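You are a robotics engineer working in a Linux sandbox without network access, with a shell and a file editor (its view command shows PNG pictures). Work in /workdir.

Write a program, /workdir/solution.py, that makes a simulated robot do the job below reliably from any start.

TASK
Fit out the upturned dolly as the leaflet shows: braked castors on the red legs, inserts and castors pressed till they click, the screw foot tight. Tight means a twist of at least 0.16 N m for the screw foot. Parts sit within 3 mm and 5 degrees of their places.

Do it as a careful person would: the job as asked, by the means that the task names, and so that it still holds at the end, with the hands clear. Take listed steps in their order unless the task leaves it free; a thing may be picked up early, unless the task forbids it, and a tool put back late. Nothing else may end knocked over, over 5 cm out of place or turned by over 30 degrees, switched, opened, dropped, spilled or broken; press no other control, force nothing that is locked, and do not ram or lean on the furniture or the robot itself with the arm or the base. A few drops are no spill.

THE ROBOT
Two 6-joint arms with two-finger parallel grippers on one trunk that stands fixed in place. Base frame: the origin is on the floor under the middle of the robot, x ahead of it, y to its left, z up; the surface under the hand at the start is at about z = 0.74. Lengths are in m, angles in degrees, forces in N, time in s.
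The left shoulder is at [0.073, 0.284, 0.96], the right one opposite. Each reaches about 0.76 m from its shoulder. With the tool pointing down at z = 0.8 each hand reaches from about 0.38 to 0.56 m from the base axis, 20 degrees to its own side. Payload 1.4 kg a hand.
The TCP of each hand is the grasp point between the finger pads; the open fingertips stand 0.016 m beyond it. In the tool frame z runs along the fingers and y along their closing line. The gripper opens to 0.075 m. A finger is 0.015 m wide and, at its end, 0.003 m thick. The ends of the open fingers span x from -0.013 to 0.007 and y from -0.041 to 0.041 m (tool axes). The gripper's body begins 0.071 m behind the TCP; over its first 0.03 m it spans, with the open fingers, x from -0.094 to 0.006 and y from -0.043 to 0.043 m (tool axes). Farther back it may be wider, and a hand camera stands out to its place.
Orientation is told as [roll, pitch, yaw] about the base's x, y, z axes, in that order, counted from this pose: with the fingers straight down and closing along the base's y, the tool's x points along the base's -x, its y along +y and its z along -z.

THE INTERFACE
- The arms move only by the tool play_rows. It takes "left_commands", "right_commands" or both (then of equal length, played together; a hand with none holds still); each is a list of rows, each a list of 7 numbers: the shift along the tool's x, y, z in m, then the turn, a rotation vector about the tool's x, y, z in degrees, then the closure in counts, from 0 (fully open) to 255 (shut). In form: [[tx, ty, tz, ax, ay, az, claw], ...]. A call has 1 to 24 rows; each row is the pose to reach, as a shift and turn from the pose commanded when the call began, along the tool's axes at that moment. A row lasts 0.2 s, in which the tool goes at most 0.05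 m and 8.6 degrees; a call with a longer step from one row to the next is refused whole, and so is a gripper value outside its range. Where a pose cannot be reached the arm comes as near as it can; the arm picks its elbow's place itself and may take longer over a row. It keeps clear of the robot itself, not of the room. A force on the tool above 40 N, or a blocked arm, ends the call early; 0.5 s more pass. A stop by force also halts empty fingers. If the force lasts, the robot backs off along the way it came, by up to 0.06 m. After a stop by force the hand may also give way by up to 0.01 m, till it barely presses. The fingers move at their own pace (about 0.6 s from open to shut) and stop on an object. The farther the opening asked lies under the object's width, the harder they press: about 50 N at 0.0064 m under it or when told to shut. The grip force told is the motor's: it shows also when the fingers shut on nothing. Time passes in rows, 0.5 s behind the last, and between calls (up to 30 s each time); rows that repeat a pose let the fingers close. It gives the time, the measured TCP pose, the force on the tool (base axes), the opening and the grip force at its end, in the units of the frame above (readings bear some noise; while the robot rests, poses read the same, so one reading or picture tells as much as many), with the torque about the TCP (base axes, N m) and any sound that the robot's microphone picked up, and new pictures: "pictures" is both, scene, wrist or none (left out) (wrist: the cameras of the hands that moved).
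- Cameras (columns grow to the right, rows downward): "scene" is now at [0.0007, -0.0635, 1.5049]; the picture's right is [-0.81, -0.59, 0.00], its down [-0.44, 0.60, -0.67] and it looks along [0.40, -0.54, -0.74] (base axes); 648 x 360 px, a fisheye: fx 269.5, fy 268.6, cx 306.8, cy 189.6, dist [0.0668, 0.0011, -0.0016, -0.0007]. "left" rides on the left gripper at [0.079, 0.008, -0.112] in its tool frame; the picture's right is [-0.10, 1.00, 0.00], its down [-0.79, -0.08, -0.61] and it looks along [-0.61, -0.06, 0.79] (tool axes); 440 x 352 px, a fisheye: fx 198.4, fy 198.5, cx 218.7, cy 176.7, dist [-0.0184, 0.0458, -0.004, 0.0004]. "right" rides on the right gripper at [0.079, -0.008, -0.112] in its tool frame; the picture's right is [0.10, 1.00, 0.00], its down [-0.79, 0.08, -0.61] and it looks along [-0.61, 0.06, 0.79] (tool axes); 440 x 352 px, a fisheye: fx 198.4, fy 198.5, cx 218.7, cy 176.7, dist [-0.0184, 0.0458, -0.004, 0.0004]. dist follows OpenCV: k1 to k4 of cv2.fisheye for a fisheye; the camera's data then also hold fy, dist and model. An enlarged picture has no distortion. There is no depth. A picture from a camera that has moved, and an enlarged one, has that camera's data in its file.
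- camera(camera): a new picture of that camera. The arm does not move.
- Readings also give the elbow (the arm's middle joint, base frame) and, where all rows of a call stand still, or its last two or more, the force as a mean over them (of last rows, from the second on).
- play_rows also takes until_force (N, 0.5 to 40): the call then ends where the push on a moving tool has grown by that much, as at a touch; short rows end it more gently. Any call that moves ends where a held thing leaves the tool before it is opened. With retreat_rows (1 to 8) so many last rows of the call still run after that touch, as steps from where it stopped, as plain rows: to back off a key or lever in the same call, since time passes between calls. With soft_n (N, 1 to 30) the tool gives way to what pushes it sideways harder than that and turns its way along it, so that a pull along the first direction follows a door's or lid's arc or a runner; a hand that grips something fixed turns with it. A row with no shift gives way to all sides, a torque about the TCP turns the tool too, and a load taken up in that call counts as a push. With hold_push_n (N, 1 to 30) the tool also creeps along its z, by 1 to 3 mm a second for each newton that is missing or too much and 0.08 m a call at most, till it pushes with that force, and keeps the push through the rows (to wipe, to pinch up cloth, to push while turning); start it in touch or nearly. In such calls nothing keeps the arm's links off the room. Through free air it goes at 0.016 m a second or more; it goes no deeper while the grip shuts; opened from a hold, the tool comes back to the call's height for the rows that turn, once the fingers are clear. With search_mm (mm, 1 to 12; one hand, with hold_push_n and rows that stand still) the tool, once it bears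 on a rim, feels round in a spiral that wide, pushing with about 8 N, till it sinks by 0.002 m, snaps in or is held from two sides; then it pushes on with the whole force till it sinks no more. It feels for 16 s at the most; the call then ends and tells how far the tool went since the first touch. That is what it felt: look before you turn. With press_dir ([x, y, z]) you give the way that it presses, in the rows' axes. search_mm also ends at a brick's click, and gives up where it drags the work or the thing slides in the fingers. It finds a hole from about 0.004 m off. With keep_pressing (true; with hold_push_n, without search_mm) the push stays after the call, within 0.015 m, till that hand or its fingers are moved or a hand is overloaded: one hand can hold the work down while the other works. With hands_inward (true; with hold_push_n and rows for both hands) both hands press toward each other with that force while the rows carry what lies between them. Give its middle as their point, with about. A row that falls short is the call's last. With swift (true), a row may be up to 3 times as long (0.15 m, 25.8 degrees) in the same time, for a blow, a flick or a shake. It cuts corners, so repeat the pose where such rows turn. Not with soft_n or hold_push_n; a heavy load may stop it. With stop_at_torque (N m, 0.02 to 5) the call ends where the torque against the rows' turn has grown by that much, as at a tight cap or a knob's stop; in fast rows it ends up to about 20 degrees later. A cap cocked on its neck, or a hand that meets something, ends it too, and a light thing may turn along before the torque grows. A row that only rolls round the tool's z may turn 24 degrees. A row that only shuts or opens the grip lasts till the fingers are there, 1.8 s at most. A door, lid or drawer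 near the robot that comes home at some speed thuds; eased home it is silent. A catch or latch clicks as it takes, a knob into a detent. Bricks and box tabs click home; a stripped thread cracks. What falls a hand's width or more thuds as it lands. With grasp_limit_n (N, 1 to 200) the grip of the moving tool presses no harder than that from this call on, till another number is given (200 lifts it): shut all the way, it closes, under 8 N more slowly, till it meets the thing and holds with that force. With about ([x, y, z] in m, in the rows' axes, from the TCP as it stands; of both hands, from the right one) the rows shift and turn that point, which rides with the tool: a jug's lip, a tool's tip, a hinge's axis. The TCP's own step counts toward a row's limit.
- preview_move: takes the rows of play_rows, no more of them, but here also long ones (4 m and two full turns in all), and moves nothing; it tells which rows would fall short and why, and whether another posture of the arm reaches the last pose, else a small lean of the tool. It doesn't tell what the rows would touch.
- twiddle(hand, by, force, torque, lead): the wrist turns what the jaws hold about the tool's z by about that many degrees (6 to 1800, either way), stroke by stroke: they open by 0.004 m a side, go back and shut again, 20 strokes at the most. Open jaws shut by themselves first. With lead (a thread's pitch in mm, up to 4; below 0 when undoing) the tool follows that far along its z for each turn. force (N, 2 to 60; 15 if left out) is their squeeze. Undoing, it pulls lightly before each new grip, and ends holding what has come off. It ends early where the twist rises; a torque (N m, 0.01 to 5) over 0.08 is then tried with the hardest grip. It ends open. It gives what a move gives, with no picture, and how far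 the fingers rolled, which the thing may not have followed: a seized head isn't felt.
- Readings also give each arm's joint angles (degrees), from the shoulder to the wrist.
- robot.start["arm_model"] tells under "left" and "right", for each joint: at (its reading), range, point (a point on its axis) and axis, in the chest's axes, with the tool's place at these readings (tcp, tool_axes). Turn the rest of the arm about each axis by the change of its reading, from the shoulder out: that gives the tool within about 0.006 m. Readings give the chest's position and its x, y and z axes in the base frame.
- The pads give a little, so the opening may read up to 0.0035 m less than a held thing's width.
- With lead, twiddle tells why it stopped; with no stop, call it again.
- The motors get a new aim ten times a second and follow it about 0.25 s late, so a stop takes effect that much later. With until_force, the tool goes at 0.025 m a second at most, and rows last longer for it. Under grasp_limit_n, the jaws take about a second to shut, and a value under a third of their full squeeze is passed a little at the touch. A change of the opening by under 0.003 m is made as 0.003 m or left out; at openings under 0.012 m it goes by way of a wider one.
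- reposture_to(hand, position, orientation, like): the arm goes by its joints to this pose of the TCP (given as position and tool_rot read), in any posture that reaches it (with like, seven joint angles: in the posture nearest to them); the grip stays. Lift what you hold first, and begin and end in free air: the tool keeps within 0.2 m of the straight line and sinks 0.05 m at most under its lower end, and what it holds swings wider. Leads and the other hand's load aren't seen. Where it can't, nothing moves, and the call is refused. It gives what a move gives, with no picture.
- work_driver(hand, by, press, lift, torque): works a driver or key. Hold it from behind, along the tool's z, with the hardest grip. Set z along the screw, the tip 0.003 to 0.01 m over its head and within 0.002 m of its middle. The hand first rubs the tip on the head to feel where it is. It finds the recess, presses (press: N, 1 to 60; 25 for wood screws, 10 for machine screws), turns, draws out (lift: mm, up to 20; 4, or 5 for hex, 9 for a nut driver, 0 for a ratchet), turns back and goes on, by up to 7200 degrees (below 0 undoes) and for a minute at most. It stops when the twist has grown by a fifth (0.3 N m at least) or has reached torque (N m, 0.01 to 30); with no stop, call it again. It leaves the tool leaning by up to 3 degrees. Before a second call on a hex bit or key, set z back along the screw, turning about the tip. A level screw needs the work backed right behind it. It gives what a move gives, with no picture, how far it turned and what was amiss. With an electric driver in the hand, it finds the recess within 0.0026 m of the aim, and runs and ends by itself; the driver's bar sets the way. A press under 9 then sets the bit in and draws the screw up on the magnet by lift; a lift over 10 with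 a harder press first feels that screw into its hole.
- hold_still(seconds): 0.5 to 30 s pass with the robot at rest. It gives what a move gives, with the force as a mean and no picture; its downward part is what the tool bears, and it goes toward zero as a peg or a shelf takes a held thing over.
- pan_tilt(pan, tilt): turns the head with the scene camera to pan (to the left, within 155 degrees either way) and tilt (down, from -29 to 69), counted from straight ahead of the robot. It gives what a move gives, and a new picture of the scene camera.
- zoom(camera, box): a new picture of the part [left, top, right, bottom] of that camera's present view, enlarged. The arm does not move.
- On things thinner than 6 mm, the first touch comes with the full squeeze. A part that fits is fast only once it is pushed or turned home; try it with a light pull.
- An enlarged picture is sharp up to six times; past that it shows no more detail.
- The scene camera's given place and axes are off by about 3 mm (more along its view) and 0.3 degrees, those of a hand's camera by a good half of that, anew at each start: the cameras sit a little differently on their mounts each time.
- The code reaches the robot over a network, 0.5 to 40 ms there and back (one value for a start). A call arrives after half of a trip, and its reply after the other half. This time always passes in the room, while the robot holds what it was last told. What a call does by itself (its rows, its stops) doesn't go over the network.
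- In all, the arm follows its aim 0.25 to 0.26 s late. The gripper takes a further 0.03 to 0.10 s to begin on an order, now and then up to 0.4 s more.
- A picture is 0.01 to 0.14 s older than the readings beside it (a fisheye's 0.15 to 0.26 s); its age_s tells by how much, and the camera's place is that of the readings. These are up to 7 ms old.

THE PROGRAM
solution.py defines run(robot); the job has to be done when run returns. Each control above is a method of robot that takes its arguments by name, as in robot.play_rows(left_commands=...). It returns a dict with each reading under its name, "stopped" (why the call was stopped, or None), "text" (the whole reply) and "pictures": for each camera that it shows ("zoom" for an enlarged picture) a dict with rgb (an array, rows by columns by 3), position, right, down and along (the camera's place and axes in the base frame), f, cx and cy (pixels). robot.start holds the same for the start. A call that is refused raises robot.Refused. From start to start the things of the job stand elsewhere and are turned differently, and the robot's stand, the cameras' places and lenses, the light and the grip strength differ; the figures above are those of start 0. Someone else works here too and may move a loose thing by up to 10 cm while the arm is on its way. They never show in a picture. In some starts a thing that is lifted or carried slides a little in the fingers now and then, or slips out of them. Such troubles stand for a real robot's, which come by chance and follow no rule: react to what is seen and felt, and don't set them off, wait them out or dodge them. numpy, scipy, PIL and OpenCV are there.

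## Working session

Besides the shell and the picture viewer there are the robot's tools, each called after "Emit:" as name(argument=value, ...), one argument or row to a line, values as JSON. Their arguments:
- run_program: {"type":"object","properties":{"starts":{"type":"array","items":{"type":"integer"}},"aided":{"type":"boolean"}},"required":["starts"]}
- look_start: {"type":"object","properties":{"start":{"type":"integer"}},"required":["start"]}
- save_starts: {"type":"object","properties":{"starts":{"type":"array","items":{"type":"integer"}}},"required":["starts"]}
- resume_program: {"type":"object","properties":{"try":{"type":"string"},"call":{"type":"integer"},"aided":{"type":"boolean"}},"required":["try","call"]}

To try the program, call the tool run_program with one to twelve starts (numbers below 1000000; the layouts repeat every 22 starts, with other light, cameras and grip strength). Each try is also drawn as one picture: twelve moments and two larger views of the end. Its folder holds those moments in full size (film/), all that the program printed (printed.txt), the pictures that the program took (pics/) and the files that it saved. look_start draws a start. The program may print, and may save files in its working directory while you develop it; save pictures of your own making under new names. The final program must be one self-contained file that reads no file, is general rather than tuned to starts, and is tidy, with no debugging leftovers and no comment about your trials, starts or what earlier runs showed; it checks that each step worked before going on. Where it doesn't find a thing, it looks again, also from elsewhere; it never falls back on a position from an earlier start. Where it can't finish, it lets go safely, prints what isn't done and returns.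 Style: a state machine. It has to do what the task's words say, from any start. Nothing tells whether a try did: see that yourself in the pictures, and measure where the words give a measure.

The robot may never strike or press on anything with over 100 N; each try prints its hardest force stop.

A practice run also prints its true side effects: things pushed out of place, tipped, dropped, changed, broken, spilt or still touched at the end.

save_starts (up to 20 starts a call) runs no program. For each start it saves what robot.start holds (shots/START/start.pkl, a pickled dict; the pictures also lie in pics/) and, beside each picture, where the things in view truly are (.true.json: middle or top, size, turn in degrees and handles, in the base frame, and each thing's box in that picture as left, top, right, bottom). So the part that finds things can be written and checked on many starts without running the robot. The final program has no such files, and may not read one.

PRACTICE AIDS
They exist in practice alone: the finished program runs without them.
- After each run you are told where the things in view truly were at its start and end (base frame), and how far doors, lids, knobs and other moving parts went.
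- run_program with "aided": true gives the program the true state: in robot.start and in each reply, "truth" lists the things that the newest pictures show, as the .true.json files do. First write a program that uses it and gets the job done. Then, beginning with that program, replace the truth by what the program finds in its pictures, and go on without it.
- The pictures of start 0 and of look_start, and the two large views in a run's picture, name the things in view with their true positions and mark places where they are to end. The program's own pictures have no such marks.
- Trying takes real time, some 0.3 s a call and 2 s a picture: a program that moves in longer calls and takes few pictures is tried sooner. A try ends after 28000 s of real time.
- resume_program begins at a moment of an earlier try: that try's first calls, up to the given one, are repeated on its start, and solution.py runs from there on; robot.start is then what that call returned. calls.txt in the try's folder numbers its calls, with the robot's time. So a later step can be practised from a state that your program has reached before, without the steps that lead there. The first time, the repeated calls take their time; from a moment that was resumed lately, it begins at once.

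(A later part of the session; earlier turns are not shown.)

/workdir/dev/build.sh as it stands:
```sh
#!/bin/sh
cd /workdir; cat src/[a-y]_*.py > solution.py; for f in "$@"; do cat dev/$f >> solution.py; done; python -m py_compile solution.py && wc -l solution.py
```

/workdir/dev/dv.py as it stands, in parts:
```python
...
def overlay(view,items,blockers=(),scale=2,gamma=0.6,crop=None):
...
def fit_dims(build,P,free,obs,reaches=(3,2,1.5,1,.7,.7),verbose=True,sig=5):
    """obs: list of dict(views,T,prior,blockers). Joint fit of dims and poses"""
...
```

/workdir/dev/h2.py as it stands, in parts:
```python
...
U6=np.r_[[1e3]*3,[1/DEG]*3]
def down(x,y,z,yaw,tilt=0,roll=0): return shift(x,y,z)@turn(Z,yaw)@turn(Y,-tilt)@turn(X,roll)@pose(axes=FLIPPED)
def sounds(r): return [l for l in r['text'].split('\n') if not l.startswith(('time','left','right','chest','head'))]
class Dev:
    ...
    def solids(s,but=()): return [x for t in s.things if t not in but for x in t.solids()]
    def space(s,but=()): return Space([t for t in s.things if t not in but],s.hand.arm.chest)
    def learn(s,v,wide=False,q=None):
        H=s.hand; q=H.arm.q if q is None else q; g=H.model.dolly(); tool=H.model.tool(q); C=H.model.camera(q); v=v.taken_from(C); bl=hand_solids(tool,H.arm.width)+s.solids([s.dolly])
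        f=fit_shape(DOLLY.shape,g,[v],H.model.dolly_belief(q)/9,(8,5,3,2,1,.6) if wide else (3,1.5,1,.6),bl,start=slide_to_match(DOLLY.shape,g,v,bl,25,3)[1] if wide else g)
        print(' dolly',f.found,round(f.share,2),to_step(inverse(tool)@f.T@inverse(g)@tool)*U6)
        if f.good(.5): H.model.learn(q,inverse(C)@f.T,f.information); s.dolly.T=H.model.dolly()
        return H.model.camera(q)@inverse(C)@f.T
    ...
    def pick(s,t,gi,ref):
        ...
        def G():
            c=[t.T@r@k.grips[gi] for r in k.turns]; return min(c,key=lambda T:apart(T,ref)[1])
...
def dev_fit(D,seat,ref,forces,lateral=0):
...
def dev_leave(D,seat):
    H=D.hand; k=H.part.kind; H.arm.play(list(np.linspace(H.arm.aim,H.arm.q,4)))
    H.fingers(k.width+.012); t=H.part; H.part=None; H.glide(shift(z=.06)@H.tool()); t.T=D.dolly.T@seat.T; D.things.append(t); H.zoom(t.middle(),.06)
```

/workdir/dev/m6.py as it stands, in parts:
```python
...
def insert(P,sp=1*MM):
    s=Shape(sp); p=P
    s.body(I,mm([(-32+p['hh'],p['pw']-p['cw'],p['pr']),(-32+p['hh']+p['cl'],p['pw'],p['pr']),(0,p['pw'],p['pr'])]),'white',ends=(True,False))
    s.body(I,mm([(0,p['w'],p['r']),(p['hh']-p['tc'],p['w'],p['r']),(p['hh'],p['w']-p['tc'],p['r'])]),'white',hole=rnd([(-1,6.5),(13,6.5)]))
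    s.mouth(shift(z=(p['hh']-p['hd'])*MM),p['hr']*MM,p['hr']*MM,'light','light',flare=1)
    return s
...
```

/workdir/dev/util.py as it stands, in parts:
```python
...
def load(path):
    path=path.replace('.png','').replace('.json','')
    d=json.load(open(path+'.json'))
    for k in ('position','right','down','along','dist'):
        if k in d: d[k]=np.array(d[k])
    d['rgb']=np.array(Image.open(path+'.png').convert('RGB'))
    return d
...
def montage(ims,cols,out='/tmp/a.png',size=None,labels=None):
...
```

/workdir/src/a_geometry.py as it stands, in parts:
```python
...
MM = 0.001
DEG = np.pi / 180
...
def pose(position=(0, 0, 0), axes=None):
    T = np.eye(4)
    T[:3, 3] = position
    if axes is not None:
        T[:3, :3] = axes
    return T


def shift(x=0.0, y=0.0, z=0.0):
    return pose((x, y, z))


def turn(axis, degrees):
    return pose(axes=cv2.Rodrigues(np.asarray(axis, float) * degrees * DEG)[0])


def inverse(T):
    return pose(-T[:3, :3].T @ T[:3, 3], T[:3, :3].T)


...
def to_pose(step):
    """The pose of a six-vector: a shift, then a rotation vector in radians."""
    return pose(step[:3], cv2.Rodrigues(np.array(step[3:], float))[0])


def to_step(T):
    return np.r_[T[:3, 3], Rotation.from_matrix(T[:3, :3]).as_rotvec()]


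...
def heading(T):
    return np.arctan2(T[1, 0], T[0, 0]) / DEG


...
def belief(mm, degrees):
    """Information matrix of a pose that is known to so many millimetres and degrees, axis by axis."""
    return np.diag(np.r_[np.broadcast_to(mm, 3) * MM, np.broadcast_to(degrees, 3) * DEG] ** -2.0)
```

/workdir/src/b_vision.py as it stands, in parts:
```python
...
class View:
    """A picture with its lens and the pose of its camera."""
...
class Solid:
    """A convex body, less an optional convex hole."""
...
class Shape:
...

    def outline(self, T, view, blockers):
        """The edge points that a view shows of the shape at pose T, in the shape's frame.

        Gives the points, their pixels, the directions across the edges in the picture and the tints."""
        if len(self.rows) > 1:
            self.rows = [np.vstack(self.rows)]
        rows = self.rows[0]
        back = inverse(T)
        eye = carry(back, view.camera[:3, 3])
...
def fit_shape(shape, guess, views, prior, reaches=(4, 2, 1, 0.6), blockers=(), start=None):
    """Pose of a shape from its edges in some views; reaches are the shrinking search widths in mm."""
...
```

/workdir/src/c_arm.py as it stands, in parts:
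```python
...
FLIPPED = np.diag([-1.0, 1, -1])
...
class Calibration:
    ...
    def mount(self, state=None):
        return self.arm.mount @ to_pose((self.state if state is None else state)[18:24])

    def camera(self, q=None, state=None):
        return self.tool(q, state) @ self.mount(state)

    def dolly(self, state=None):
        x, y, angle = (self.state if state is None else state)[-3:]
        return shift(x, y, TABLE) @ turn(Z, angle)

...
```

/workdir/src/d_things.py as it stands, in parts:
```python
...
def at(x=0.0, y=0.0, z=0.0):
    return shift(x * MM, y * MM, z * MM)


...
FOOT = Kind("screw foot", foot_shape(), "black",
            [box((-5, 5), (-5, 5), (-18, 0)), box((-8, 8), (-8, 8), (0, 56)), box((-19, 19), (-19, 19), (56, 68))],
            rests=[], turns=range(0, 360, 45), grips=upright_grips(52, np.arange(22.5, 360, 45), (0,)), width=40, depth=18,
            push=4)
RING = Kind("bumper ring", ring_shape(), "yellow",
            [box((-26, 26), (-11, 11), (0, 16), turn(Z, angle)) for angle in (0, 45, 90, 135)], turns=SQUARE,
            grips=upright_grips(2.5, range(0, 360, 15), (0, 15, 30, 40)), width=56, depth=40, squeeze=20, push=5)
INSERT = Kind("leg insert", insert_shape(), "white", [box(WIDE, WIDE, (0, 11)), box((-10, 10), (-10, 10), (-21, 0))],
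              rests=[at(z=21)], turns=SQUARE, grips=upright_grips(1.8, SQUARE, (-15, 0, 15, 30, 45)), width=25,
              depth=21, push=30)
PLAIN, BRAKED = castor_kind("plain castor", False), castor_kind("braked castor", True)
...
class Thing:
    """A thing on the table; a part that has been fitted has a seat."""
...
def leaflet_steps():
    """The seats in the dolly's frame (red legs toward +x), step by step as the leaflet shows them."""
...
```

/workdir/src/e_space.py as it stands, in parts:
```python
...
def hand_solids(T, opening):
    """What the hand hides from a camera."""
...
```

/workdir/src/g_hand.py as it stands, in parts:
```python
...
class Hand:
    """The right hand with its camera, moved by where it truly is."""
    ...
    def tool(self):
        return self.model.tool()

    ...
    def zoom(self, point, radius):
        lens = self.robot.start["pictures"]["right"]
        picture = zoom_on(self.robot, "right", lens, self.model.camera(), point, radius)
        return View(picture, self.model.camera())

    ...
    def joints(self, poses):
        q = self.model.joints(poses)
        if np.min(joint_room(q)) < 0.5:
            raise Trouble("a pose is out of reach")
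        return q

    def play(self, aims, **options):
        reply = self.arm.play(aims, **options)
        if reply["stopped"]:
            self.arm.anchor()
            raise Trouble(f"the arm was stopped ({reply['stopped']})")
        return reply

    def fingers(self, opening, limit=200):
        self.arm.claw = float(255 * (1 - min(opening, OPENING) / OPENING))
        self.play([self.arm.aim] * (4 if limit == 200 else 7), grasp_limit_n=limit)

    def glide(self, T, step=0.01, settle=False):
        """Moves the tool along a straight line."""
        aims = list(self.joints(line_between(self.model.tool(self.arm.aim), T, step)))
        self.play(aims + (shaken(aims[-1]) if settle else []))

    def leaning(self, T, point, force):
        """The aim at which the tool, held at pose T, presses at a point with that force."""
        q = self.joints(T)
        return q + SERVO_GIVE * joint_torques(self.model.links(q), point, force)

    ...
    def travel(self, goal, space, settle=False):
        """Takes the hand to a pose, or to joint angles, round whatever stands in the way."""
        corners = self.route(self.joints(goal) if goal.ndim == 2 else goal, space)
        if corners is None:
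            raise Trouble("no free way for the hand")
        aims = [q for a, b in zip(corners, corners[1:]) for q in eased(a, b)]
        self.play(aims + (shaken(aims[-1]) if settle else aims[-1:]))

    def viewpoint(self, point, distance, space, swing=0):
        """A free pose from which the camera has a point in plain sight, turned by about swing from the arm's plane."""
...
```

View /tmp/a.png

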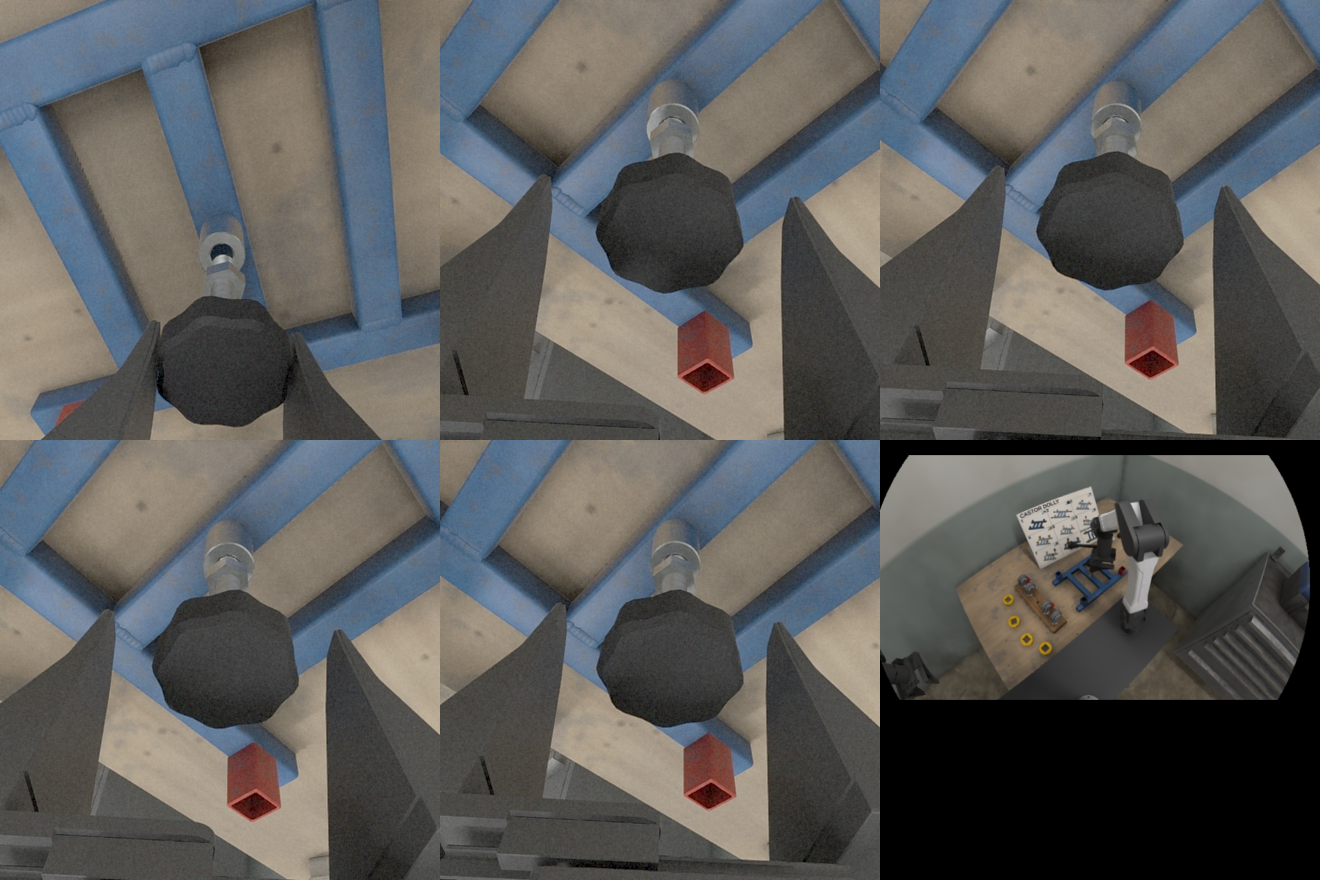

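```bash
cd /workdir; cat > dev/t14.py <<'E'

def run(robot):
    D=Dev(robot); H=D.hand; steps=leaflet_steps()
    near=lambda k,p: min((t for t in D.things if t.kind is k),key=lambda t:np.linalg.norm(t.T[:2,3]-p))
    FOOT.squeeze=20
    D.pick(near(FOOT,(0,0)),0,down(0,0,0,70)); seat=steps[1][0]
    T,e=dev_fit(D,seat,down(0,0,0,70),())
    S=D.dolly.T@seat.T
    H.glide(shift(z=.005)@T,step=.002,settle=True); print('rest',e(),H.arm.force)
    z=(inverse(S)@H.tool()@H.hold)[2,3]; F=H.tool()@H.hold; t=H.part
    for n in range(16):
        aim=lambda yaw: shift(S[0,3],S[1,3],S[2,3]+z)@turn(Z,yaw)@pose(axes=FLIPPED)@at(z=-68)
        if n:
            H.play(list(H.joints(np.array([aim(y) for y in np.linspace(-105,75,24)]))))
            H.fingers(0,12)
        y0=heading(H.tool()@pose(axes=FLIPPED)); out=[]
        for a,b in zip(np.linspace(y0,-105,4),np.linspace(y0,-105,4)[1:]):
            r=H.arm.play([H.leaning(aim(y),S[:3,3],-Z*2) for y in np.linspace(a,b,9)[1:]]+[H.leaning(aim(b),S[:3,3],-Z*2)]); out.append(((H.arm.aim-H.arm.q)[5],r['right_ft_torque'][2],r['stopped'],sounds(r)))
        print(n,H.arm.width,r['right_finger_force'],[(round(a,2),*b) for a,*b in out])
        H.fingers(.052); H.part=None
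        v=H.zoom(S[:3,3]+Z*.02,.06); G=S@shift(z=z); bl=H.solids()+D.solids()
        f=max((fit_shape(FOOT.shape,G@turn(Z,a),[v],belief((1.5,1.5,2),(1,1,15)),(3,2,1,.6),H.solids()) for a in (0,15,30)),key=lambda f:f.share)
        D.things.append(Thing(FOOT,f.T)); Dl=D.learn(v); D.things.pop()
        rel=to_step(inverse(Dl@seat.T)@H.model.camera()@inverse(v.camera)@f.T)*U6; print('  foot',round(f.share,2),rel,heading(Dl)); z=rel[2]*MM; S=D.dolly.T@seat.T
        if abs(out[-1][0])>1.3: break
    H.glide(shift(z=.06)@H.tool()); t.T=S; D.things.append(t)
    D.pick(near(RING,(.42,0)),1,down(0,0,0,45)); seat=steps[2][2]
    T,e=dev_fit(D,seat,down(0,0,0,0),(2,4,6)); dev_leave(D,seat)
    D.pick(near(INSERT,(.29,-.62)),1,down(0,0,0,-45)); seat=steps[3][2]
    T,e=dev_fit(D,seat,down(0,0,0,-10),(3,6,9,12,16,20,24,28,32)); dev_leave(D,seat)
    D.pick(near(BRAKED,(.36,-.13)),1,down(0,0,0,0)); seat=steps[5][0]
    T,e=dev_fit(D,seat,down(0,0,0,-10),(3,6,9,12,16,20,24,28,32)); dev_leave(D,seat)
    p=(D.dolly.T@seat.T)[:3,3]; H.travel(H.viewpoint(p,.12,D.space(),0),D.space()); H.zoom(p,.07)
E
dev/build.sh h2.py t14.py; cd dev; python - <<'E'
from dv import *
class Rb: start=pickle.load(open('/workdir/shots/1/start.pkl','rb'))
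H=Hand(Rb)
print(H.model.joints(np.array([shift(.37,-.39,.804)@turn(Z,yaw)@pose(axes=FLIPPED)@at(z=-68) for yaw in (-130,-105,-15,75,100)])))
E
```

```text
1258 solution.py
[[ -23.724    12.5253  115.1316   51.5912   -0.      106.276 ]
 [ -23.9439   16.3197  110.199    52.7011    0.       81.0561]
 [ -16.0616   24.3509   98.8954   55.9126   -0.       -1.0616]
 [  -8.4246   15.954   110.6862   52.5824   -0.      -83.4246]
 [  -8.7927   12.1713  115.5777   51.5016   -0.     -108.7927]]
```

Emit:
run_program(
  starts=[1],
)

```text
start 1: the program crashed; ended at 408 s after 199 calls; force stops 1, the hardest at 40 N; side effects: leg insert is still touched; picture: runs/023_start1/film.png
truly, at the start (base frame, m): end buffer middle [0.246, -0.753, 0.752], turned -110.0 degrees; bumper ring middle [0.236, -0.017, 0.748], turned -85.0 degrees; end buffer middle [0.301, -0.751, 0.752], turned 83.0 degrees; bumper ring middle [0.317, 0.023, 0.748], turned -83.0 degrees; end buffer middle [0.469, -0.767, 0.752], turned -92.0 degrees; bumper ring middle [0.424, 0.024, 0.748], turned -108.0 degrees; end buffer middle [0.475, -0.719, 0.752], turned 83.0 degrees; bumper ring middle [0.538, -0.011, 0.748], turned -83.0 degrees; leg insert middle [0.216, -0.692, 0.756], turned -112.0 degrees; plain castor middle [0.296, -0.13, 0.792], turned -87.0 degrees; leg insert middle [0.294, -0.626, 0.756], turned -125.0 degrees; plain castor middle [0.482, -0.122, 0.792], turned -87.0 degrees; leg insert middle [0.477, -0.652, 0.756], turned -99.0 degrees; braked castor middle [0.359, -0.131, 0.792], turned -87.0 degrees; leg insert middle [0.378, -0.71, 0.756], turned -59.0 degrees; braked castor middle [0.544, -0.122, 0.792], turned -87.0 degrees
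truly, at the end (base frame, m): end buffer middle [0.246, -0.753, 0.752], turned -110.0 degrees; bumper ring middle [0.236, -0.017, 0.748], turned -85.0 degrees; end buffer middle [0.301, -0.751, 0.752], turned 83.0 degrees; bumper ring middle [0.317, 0.023, 0.748], turned -83.0 degrees; end buffer middle [0.469, -0.767, 0.752], turned -92.0 degrees; bumper ring middle [0.219, -0.508, 0.748], turned 12.0 degrees; end buffer middle [0.475, -0.719, 0.752], turned 83.0 degrees; bumper ring middle [0.538, -0.011, 0.748], turned -83.0 degrees; leg insert middle [0.216, -0.692, 0.756], turned -112.0 degrees; plain castor middle [0.296, -0.13, 0.792], turned -87.0 degrees; leg insert middle [0.298, -0.525, 0.823], turned -90.0 degrees; plain castor middle [0.482, -0.122, 0.792], turned -87.0 degrees; leg insert middle [0.477, -0.652, 0.756], turned -99.0 degrees; braked castor middle [0.359, -0.131, 0.792], turned -87.0 degrees; leg insert middle [0.378, -0.71, 0.756], turned -59.0 degrees; braked castor middle [0.544, -0.122, 0.792], turned -87.0 degrees
 0.18 -0.05  0.02  0.12  0.44]
  foot 0.66 [ 0.02 -0.47 -1.93 -0.49 -0.11 44.71] -90.44742006910307
 look bumper ring 0.9661654135338346 [0.46 4.84 3.29]
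 at [ 0.62 -2.61 -0.04  0.27 -0.04  0.29]
 width 0.0517 15.7 [-0.21 -1.63 -0.21  0.16  0.06 -0.1 ]
 held 154 0.73 [-0.86  0.23 24.71] [ 0.32 -1.31 -0.37] [-3.17  0.23  4.6 ]
 dolly 211 0.83 [ 0.65  0.21  0.49  0.15 -0.06  0.15]
 held 152 0.72 [-1.71  0.13 25.13] [-0.6  -1.49  1.  ] [-0.85 -0.1   0.42]
before [-0.95 -0.07 41.54  0.29  0.13 -0.08]
in 36 [ 1.13  0.65 36.08  0.09 -0.06 -0.22] [0.5 0.4 1.3] []
in 18 [ 0.71  0.76 33.89 -0.1  -0.06 -0.36] [-3.1  2.5 12.8] []
in 0 [ 0.74  0.94 30.13 -0.19 -0.26 -1.18] [-4.1  2.4 26.4] []
2 [ 0.14  1.02 28.    0.1  -0.17 -1.32] [-3.6  2.6 26.1] None []
4 [-0.14 -2.04 16.78  0.22  0.72 -1.5 ] [-2.9  1.8 19.1] None []
6 [-0.14 -2.23 16.37  0.22  0.72 -1.5 ] [-2.1  0.9 20.4] None []
 look leg insert 0.994475138121547 [-0.26 -0.32 -0.92]
 at [-0.03  1.2   1.94 -0.16  0.02  0.03]
 width 0.0235 59.0 [-0.23  1.1   2.24 -0.06  0.02 -0.07]
 held 130 0.96 [-0.43 -0.1  14.78] [0.32 0.39 0.12] [-0.66 -0.1  -0.78]
 dolly 277 0.78 [ 0.94  1.48  0.26 -0.3   0.04  0.25]
 held 119 0.88 [-0.21 -0.3  14.67] [-0.16  0.15  0.1 ] [ 0.22 -0.2  -0.11]
before [13.6  10.03 36.45 -2.95 -1.82  0.17]
in 17 [14.12 10.15 35.27 -3.15 -2.01  0.17] [ 1.8 -0.7 10. ] []
in 8 [14.84 10.55 34.11 -3.54 -2.01  0.15] [ 0.7 -0.2 14.4] []
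Traceback (most recent call last):
  File "solution.py", line 1255, in run
    T,e=dev_fit(D,seat,down(0,0,0,-10),(3,6,9,12,16,20,24,28,32)); dev_leave(D,seat)
        ~~~~~~~^^^^^^^^^^^^^^^^^^^^^^^^^^^^^^^^^^^^^^^^^^^^^^^^^^
  File "solution.py", line 1217, in dev_fit
    H.glide(shift(z=z)@T,step=.002); print('in',round(z*1e3),e(),H.arm.force,sounds(H.arm.reply))
    ~~~~~~~^^^^^^^^^^^^^^^^^^^^^^^^
  File "solution.py", line 1101, in glide
    self.play(aims + (shaken(aims[-1]) if settle else []))
    ~~~~~~~~~^^^^^^^^^^^^^^^^^^^^^^^^^^^^^^^^^^^^^^^^^^^^^
  File "solution.py", line 1091, in play
    raise Trouble(f"the arm was stopped ({reply['stopped']})")
<run_path>.Trouble: the arm was stopped (stopped in row 5 (right hand): the force on the tool passed its limit at 40 N (the readings are from after the stop); the commanded pose is now the measured one)
```

```bash
cd /workdir; sed -n 8,70p runs/023_start1/printed.txt | sed 's/np.float64//g; s/, None, \[\]//g' | cut -c1-170
```

```text
 look screw foot 0.8472222222222222 [0.12 1.28 1.68]
 at [ 0.9  -0.15  1.76  0.12  0.13  0.1 ]
 width 0.0411 16.3 [ 0.91 -0.38  0.27  0.02  0.23 -0.1 ]
 held 125 0.78 [-2.15  0.82 68.29] [-0.84 -0.72 -0.18] [-0.96  0.82  0.57]
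 dolly 366 0.8 [ 1.34 -0.5  -0.26  0.02 -0.09  0.1 ]
 held 127 0.79 [-2.43  0.66 68.36] [ 0.12 -0.   -0.14] [-0.29 -0.15  0.06]
before [-0.68 -1.05 19.61  0.22  0.24  0.04]
in 14 [-0.45 -0.36 14.24  0.14  0.06  0.04] [-2.4  0.3  0. ] []
rest [-0.45  0.16  6.87  0.01  0.    0.04] [-0.2  0.   1.1]
0 0.0411 15.8 [((0.5), 0.1), ((0.37), 0.07), ((0.28), 0.0)]
 dolly 151 0.72 [-0.67  0.4  -0.34  0.   -0.1   0.18]
  foot 0.73 [-0.05  0.37  6.46  0.34 -0.2   8.96] -90.17539926695119
1 0.0411 15.7 [((0.29), 0.02), ((0.19), 0.04), ((0.47), 0.05)]
 dolly 151 0.74 [-0.43  0.11 -0.51  0.14 -0.05  0.24]
  foot 0.74 [-0.14  0.9   5.74  0.97 -0.22 10.69] -90.2287379985988
2 0.0411 12.2 [((0.29), 0.01), ((0.27), 0.06), ((0.36), 0.01)]
 dolly 145 0.69 [-0.28  0.3  -0.53  0.1   0.02  0.21]
  foot 0.72 [-0.02  0.18  4.87  0.22 -0.24 12.16] -90.19746577892711
3 0.0411 15.3 [((0.55), 0.05), ((0.42), 0.01), ((0.35), 0.05)]
 dolly 160 0.75 [ 0.13  0.35 -0.49  0.1   0.04  0.18]
  foot 0.77 [ 0.19  0.41  4.18  0.52 -0.45 13.9 ] -90.18126116155915
4 0.0411 10.9 [((0.17), 0.02), ((0.21), 0.05), ((0.04), 0.04)]
 dolly 158 0.75 [-0.2   0.41 -0.12  0.06  0.07  0.19]
  foot 0.77 [ 0.21  0.21  3.44  0.28 -0.43 18.15] -90.19208398715072
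5 0.0408 12.1 [((0.35), 0.08), ((0.35), 0.06), ((0.11), 0.03)]
 dolly 149 0.71 [-0.03  0.29 -0.14  0.08  0.01  0.13]
  foot 0.78 [ 0.04 -0.21  2.7  -0.11 -0.27 19.03] -90.13919473074844
6 0.0411 12.4 [((0.69), 0.02), ((0.51), 0.03), ((0.06), -0.01)]
 dolly 146 0.72 [ 0.05  0.33 -0.27  0.06  0.14  0.1 ]
  foot 0.82 [-0.13 -0.51  1.96 -0.35 -0.11 19.76] -90.11821983058775
7 0.0411 12.1 [((0.62), 0.06), ((0.69), 0.05), ((0.48), 0.02)]
 dolly 151 0.73 [ 0.09  0.21 -0.24  0.03  0.07  0.14]
  foot 0.79 [-0.36 -0.11  1.28  0.04  0.04 20.63] -90.15901750917352
8 0.0411 12.1 [((0.5), 0.05), ((0.38), 0.04), ((0.56), 0.01)]
 dolly 143 0.7 [-0.34 -0.06  0.05  0.04  0.07  0.1 ]
  foot 0.79 [-0.42 -0.49  0.51 -0.33  0.12 20.84] -90.12074707525204
9 0.0408 16.6 [((0.42), 0.06), ((0.36), 0.03), ((0.46), 0.05)]
 dolly 146 0.72 [-0.08  0.06  0.08  0.02  0.01  0.12]
  foot 0.81 [-0.24 -0.42 -0.24 -0.23 -0.04 21.3 ] -90.13931137445809
10 0.0411 7.6 [((0.4), 0.06), ((0.52), 0.02), ((0.76), 0.01)]
 dolly 146 0.71 [-0.58  0.12  0.01  0.06 -0.04  0.19]
  foot 0.8 [-0.03 -0.53 -1.01 -0.34 -0.17 21.65] -90.19947810031607
11 0.0411 16.0 [((0.44), 0.02), ((0.59), 0.02), ((0.61), 0.08)]
 dolly 147 0.71 [ 0.15  0.29 -0.19  0.08  0.07  0.14]
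  foot 0.8 [ 0.31 -0.39 -1.94 -0.23 -0.42 22.23] -90.15428837759069
12 0.0411 10.0 [((1.24), 0.18), ((1.76), 0.25), ((1.28), 0.19)]
 dolly 137 0.72 [-0.16 -0.2  -0.08  0.07  0.05  0.21]
  foot 0.7 [-0.42  1.79 -1.69  1.73  0.07  0.68] -90.22853922455923
13 0.0411 7.8 [((0.99), 0.16), ((1.43), 0.22), ((1.22), 0.21)]
 dolly 148 0.74 [-0.36 -0.06 -0.27  0.09  0.05  0.22]
  foot 0.69 [ 0.05 -0.29 -1.91 -0.34 -0.13 44.86] -90.23559034167022
14 0.0411 8.3 [((1.23), 0.15), ((1.82), 0.2), ((1.29), 0.21)]
 dolly 140 0.7 [-0.08 -0.13 -0.17  0.07  0.05  0.27]
  foot 0.7 [ 0.06 -0.03 -1.9   0.09 -0.26 -0.06] -90.28874803112411
15 0.0411 9.8 [((1.47), 0.16), ((1.8), 0.27), ((1.41), 0.23)]
 dolly 154 0.76 [-0.1   0.18 -0.05  0.02  0.12  0.44]
  foot 0.66 [ 0.02 -0.47 -1.93 -0.49 -0.11 44.71] -90.44742006910307
 look bumper ring 0.9661654135338346 [0.46 4.84 3.29]
 at [ 0.62 -2.61 -0.04  0.27 -0.04  0.29]
 width 0.0517 15.7 [-0.21 -1.63 -0.21  0.16  0.06 -0.1 ]
 held 154 0.73 [-0.86  0.23 24.71] [ 0.32 -1.31 -0.37] [-3.17  0.23  4.6 ]
 dolly 211 0.83 [ 0.65  0.21  0.49  0.15 -0.06  0.15]
 held 152 0.72 [-1.71  0.13 25.13] [-0.6  -1.49  1.  ] [-0.85 -0.1   0.42]
```

View /workdir/runs/023_start1/film.png

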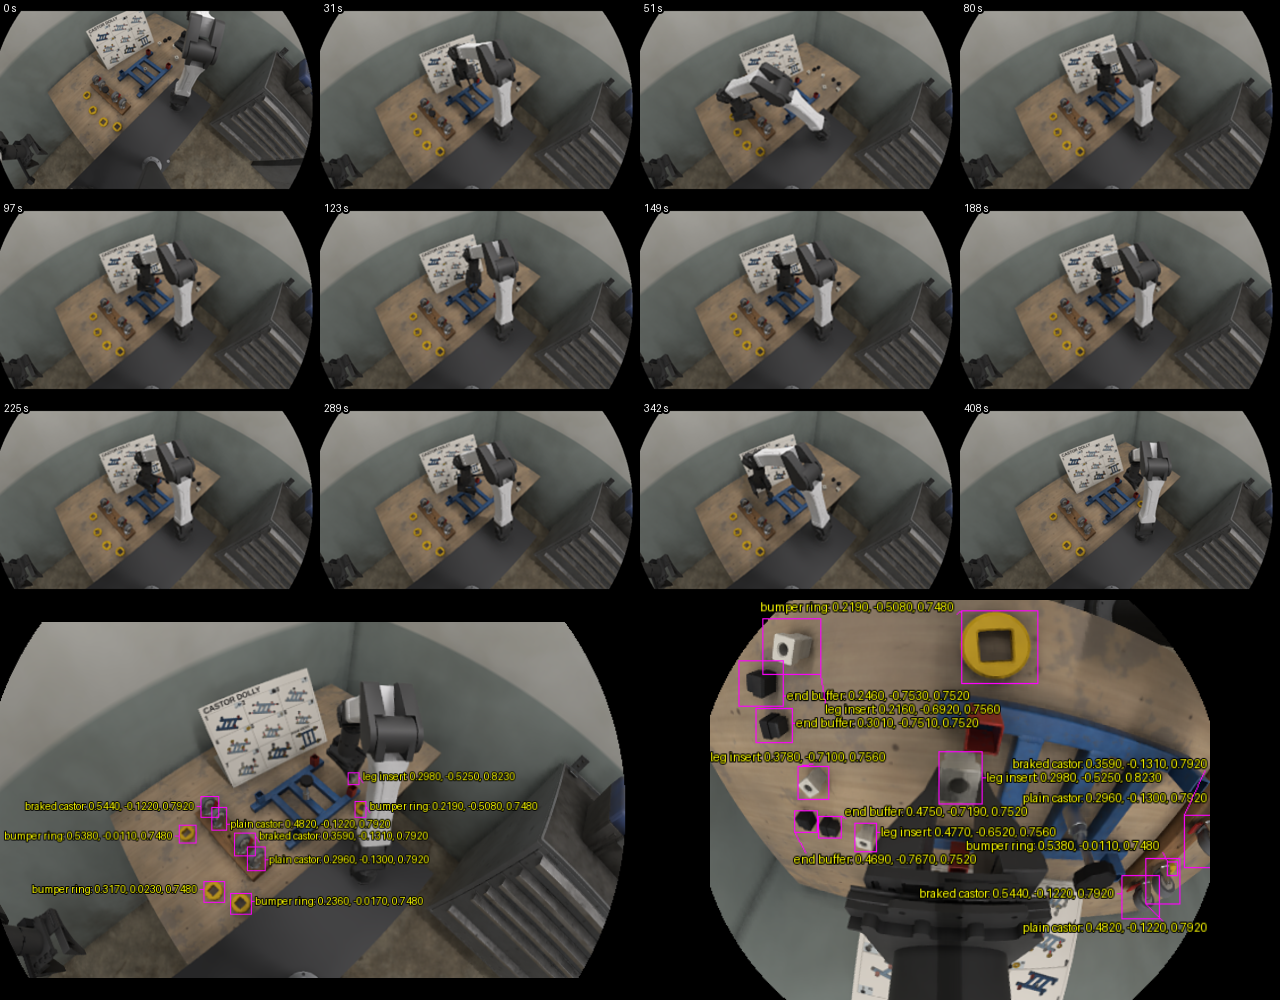

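```bash
cd /workdir; rm -f /tmp/a.png; ls runs/023_start1/*.png; python - <<'E'
import sys; sys.path.insert(0,'dev')
from util import *
import glob,pickle
p=sorted(glob.glob('runs/023_start1/pics/*zoom.png'))
ims=[np.array(Image.open(x).convert('RGB')) for x in p[-8:]]
ims=[(255*(i/255.)**.6).astype(np.uint8) for i in ims]
h=sorted(glob.glob('runs/023_start1/held3*.png'))
montage([ims[0],ims[1],h[0],ims[3],ims[4],ims[7]],3,size=440)
E
```

```text
runs/023_start1/film.png
runs/023_start1/held356.png
runs/023_start1/held366.png
runs/023_start1/held395.png
runs/023_start1/held399.png
runs/023_start1/held55.png
runs/023_start1/held60.png
```

View /tmp/a.png

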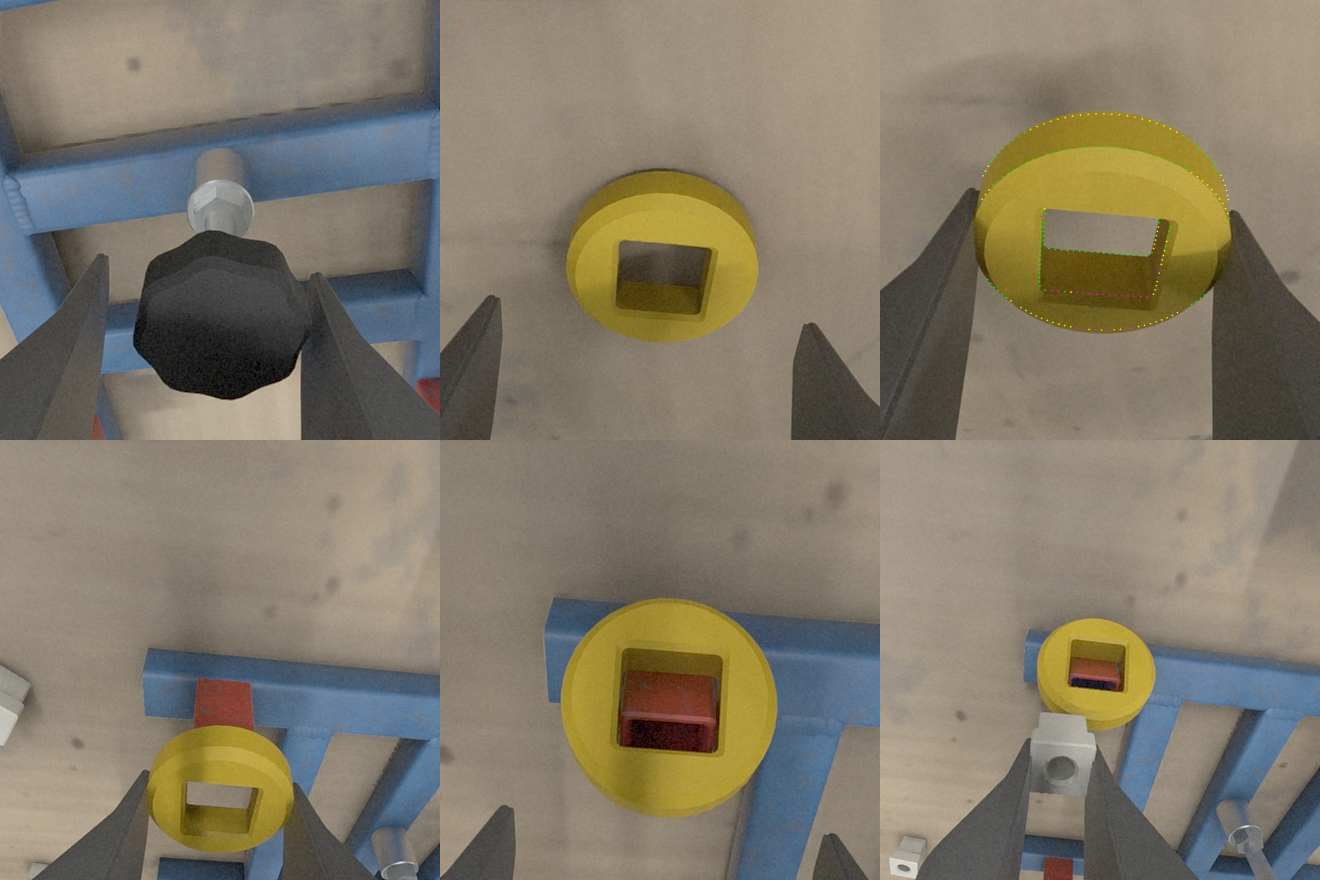

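```bash
cd /workdir; python - <<'E'
s=open('src/b_vision.py').read()
s=s.replace('''    def outline(self, T, view, blockers):''','''    def squashed(self, direction, ratio):
        """The shape with its extent along a direction changed by a ratio."""
        other, A = copy.copy(self), np.eye(3) + (ratio - 1) * np.outer(direction, direction)
        other.rows = [np.column_stack([rows[:, :3] @ A, rows[:, 3:]]) for rows in self.rows]
        other.solids = [Solid(s.corners @ A, s.tint, s.hole and Solid(s.hole.corners @ A), s.grow) for s in self.solids]
        return other

    def outline(self, T, view, blockers):''')
open('src/b_vision.py','w').write(s)
E
cat > dev/m11.py <<'E'
from dv import *
ps=sorted(glob.glob('/workdir/runs/023_start1/pics/*zoom.png'))
class Rb: start=pickle.load(open('/workdir/shots/1/start.pkl','rb'))
H=Hand(Rb); M=H.arm.mount@to_pose(np.array([.76,-.9,.85,.06,-.06,.08])*np.r_[[MM]*3,[DEG]*3])
v=View(load(ps[-6]),M)
G=inverse(RING.grips[1]); bl=hand_solids(I,.0517)
def build(P):
    s=RING.shape.squashed(Y,P['y']/56).squashed(X,P['x']/56); return s
o=dict(views=[v],T=G,T0=G,prior=belief((2,.5,.7),(2,2,3)),blockers=bl)
P=fit_dims(build,dict(y=52,x=56),['y','x'],[o],(3,2,1.5,1,.7,.7)); print(to_step(o['T']@inverse(G))[3:]/DEG,(o['T'][:3,3]-G[:3,3])*1e3)
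Image.fromarray(overlay(v,[(build(P),o['T'])],bl,scale=3,crop=(60,80,390,360),gamma=.6)).save('/tmp/a.png')
E
cd dev; rm -f /tmp/a.png; python m11.py
```

```text
3 share 0.81 y=53.43 x=56.72
2 share 0.84 y=53.27 x=56.18
1.5 share 0.85 y=53.01 x=55.77
1 share 0.88 y=52.88 x=55.58
0.7 share 0.89 y=52.90 x=55.62
0.7 share 0.89 y=52.90 x=55.61
sd y=0.35 x=0.76
[-0.2271 -0.4031  0.1381] [ 1.3691  0.1124 -0.5597]
```

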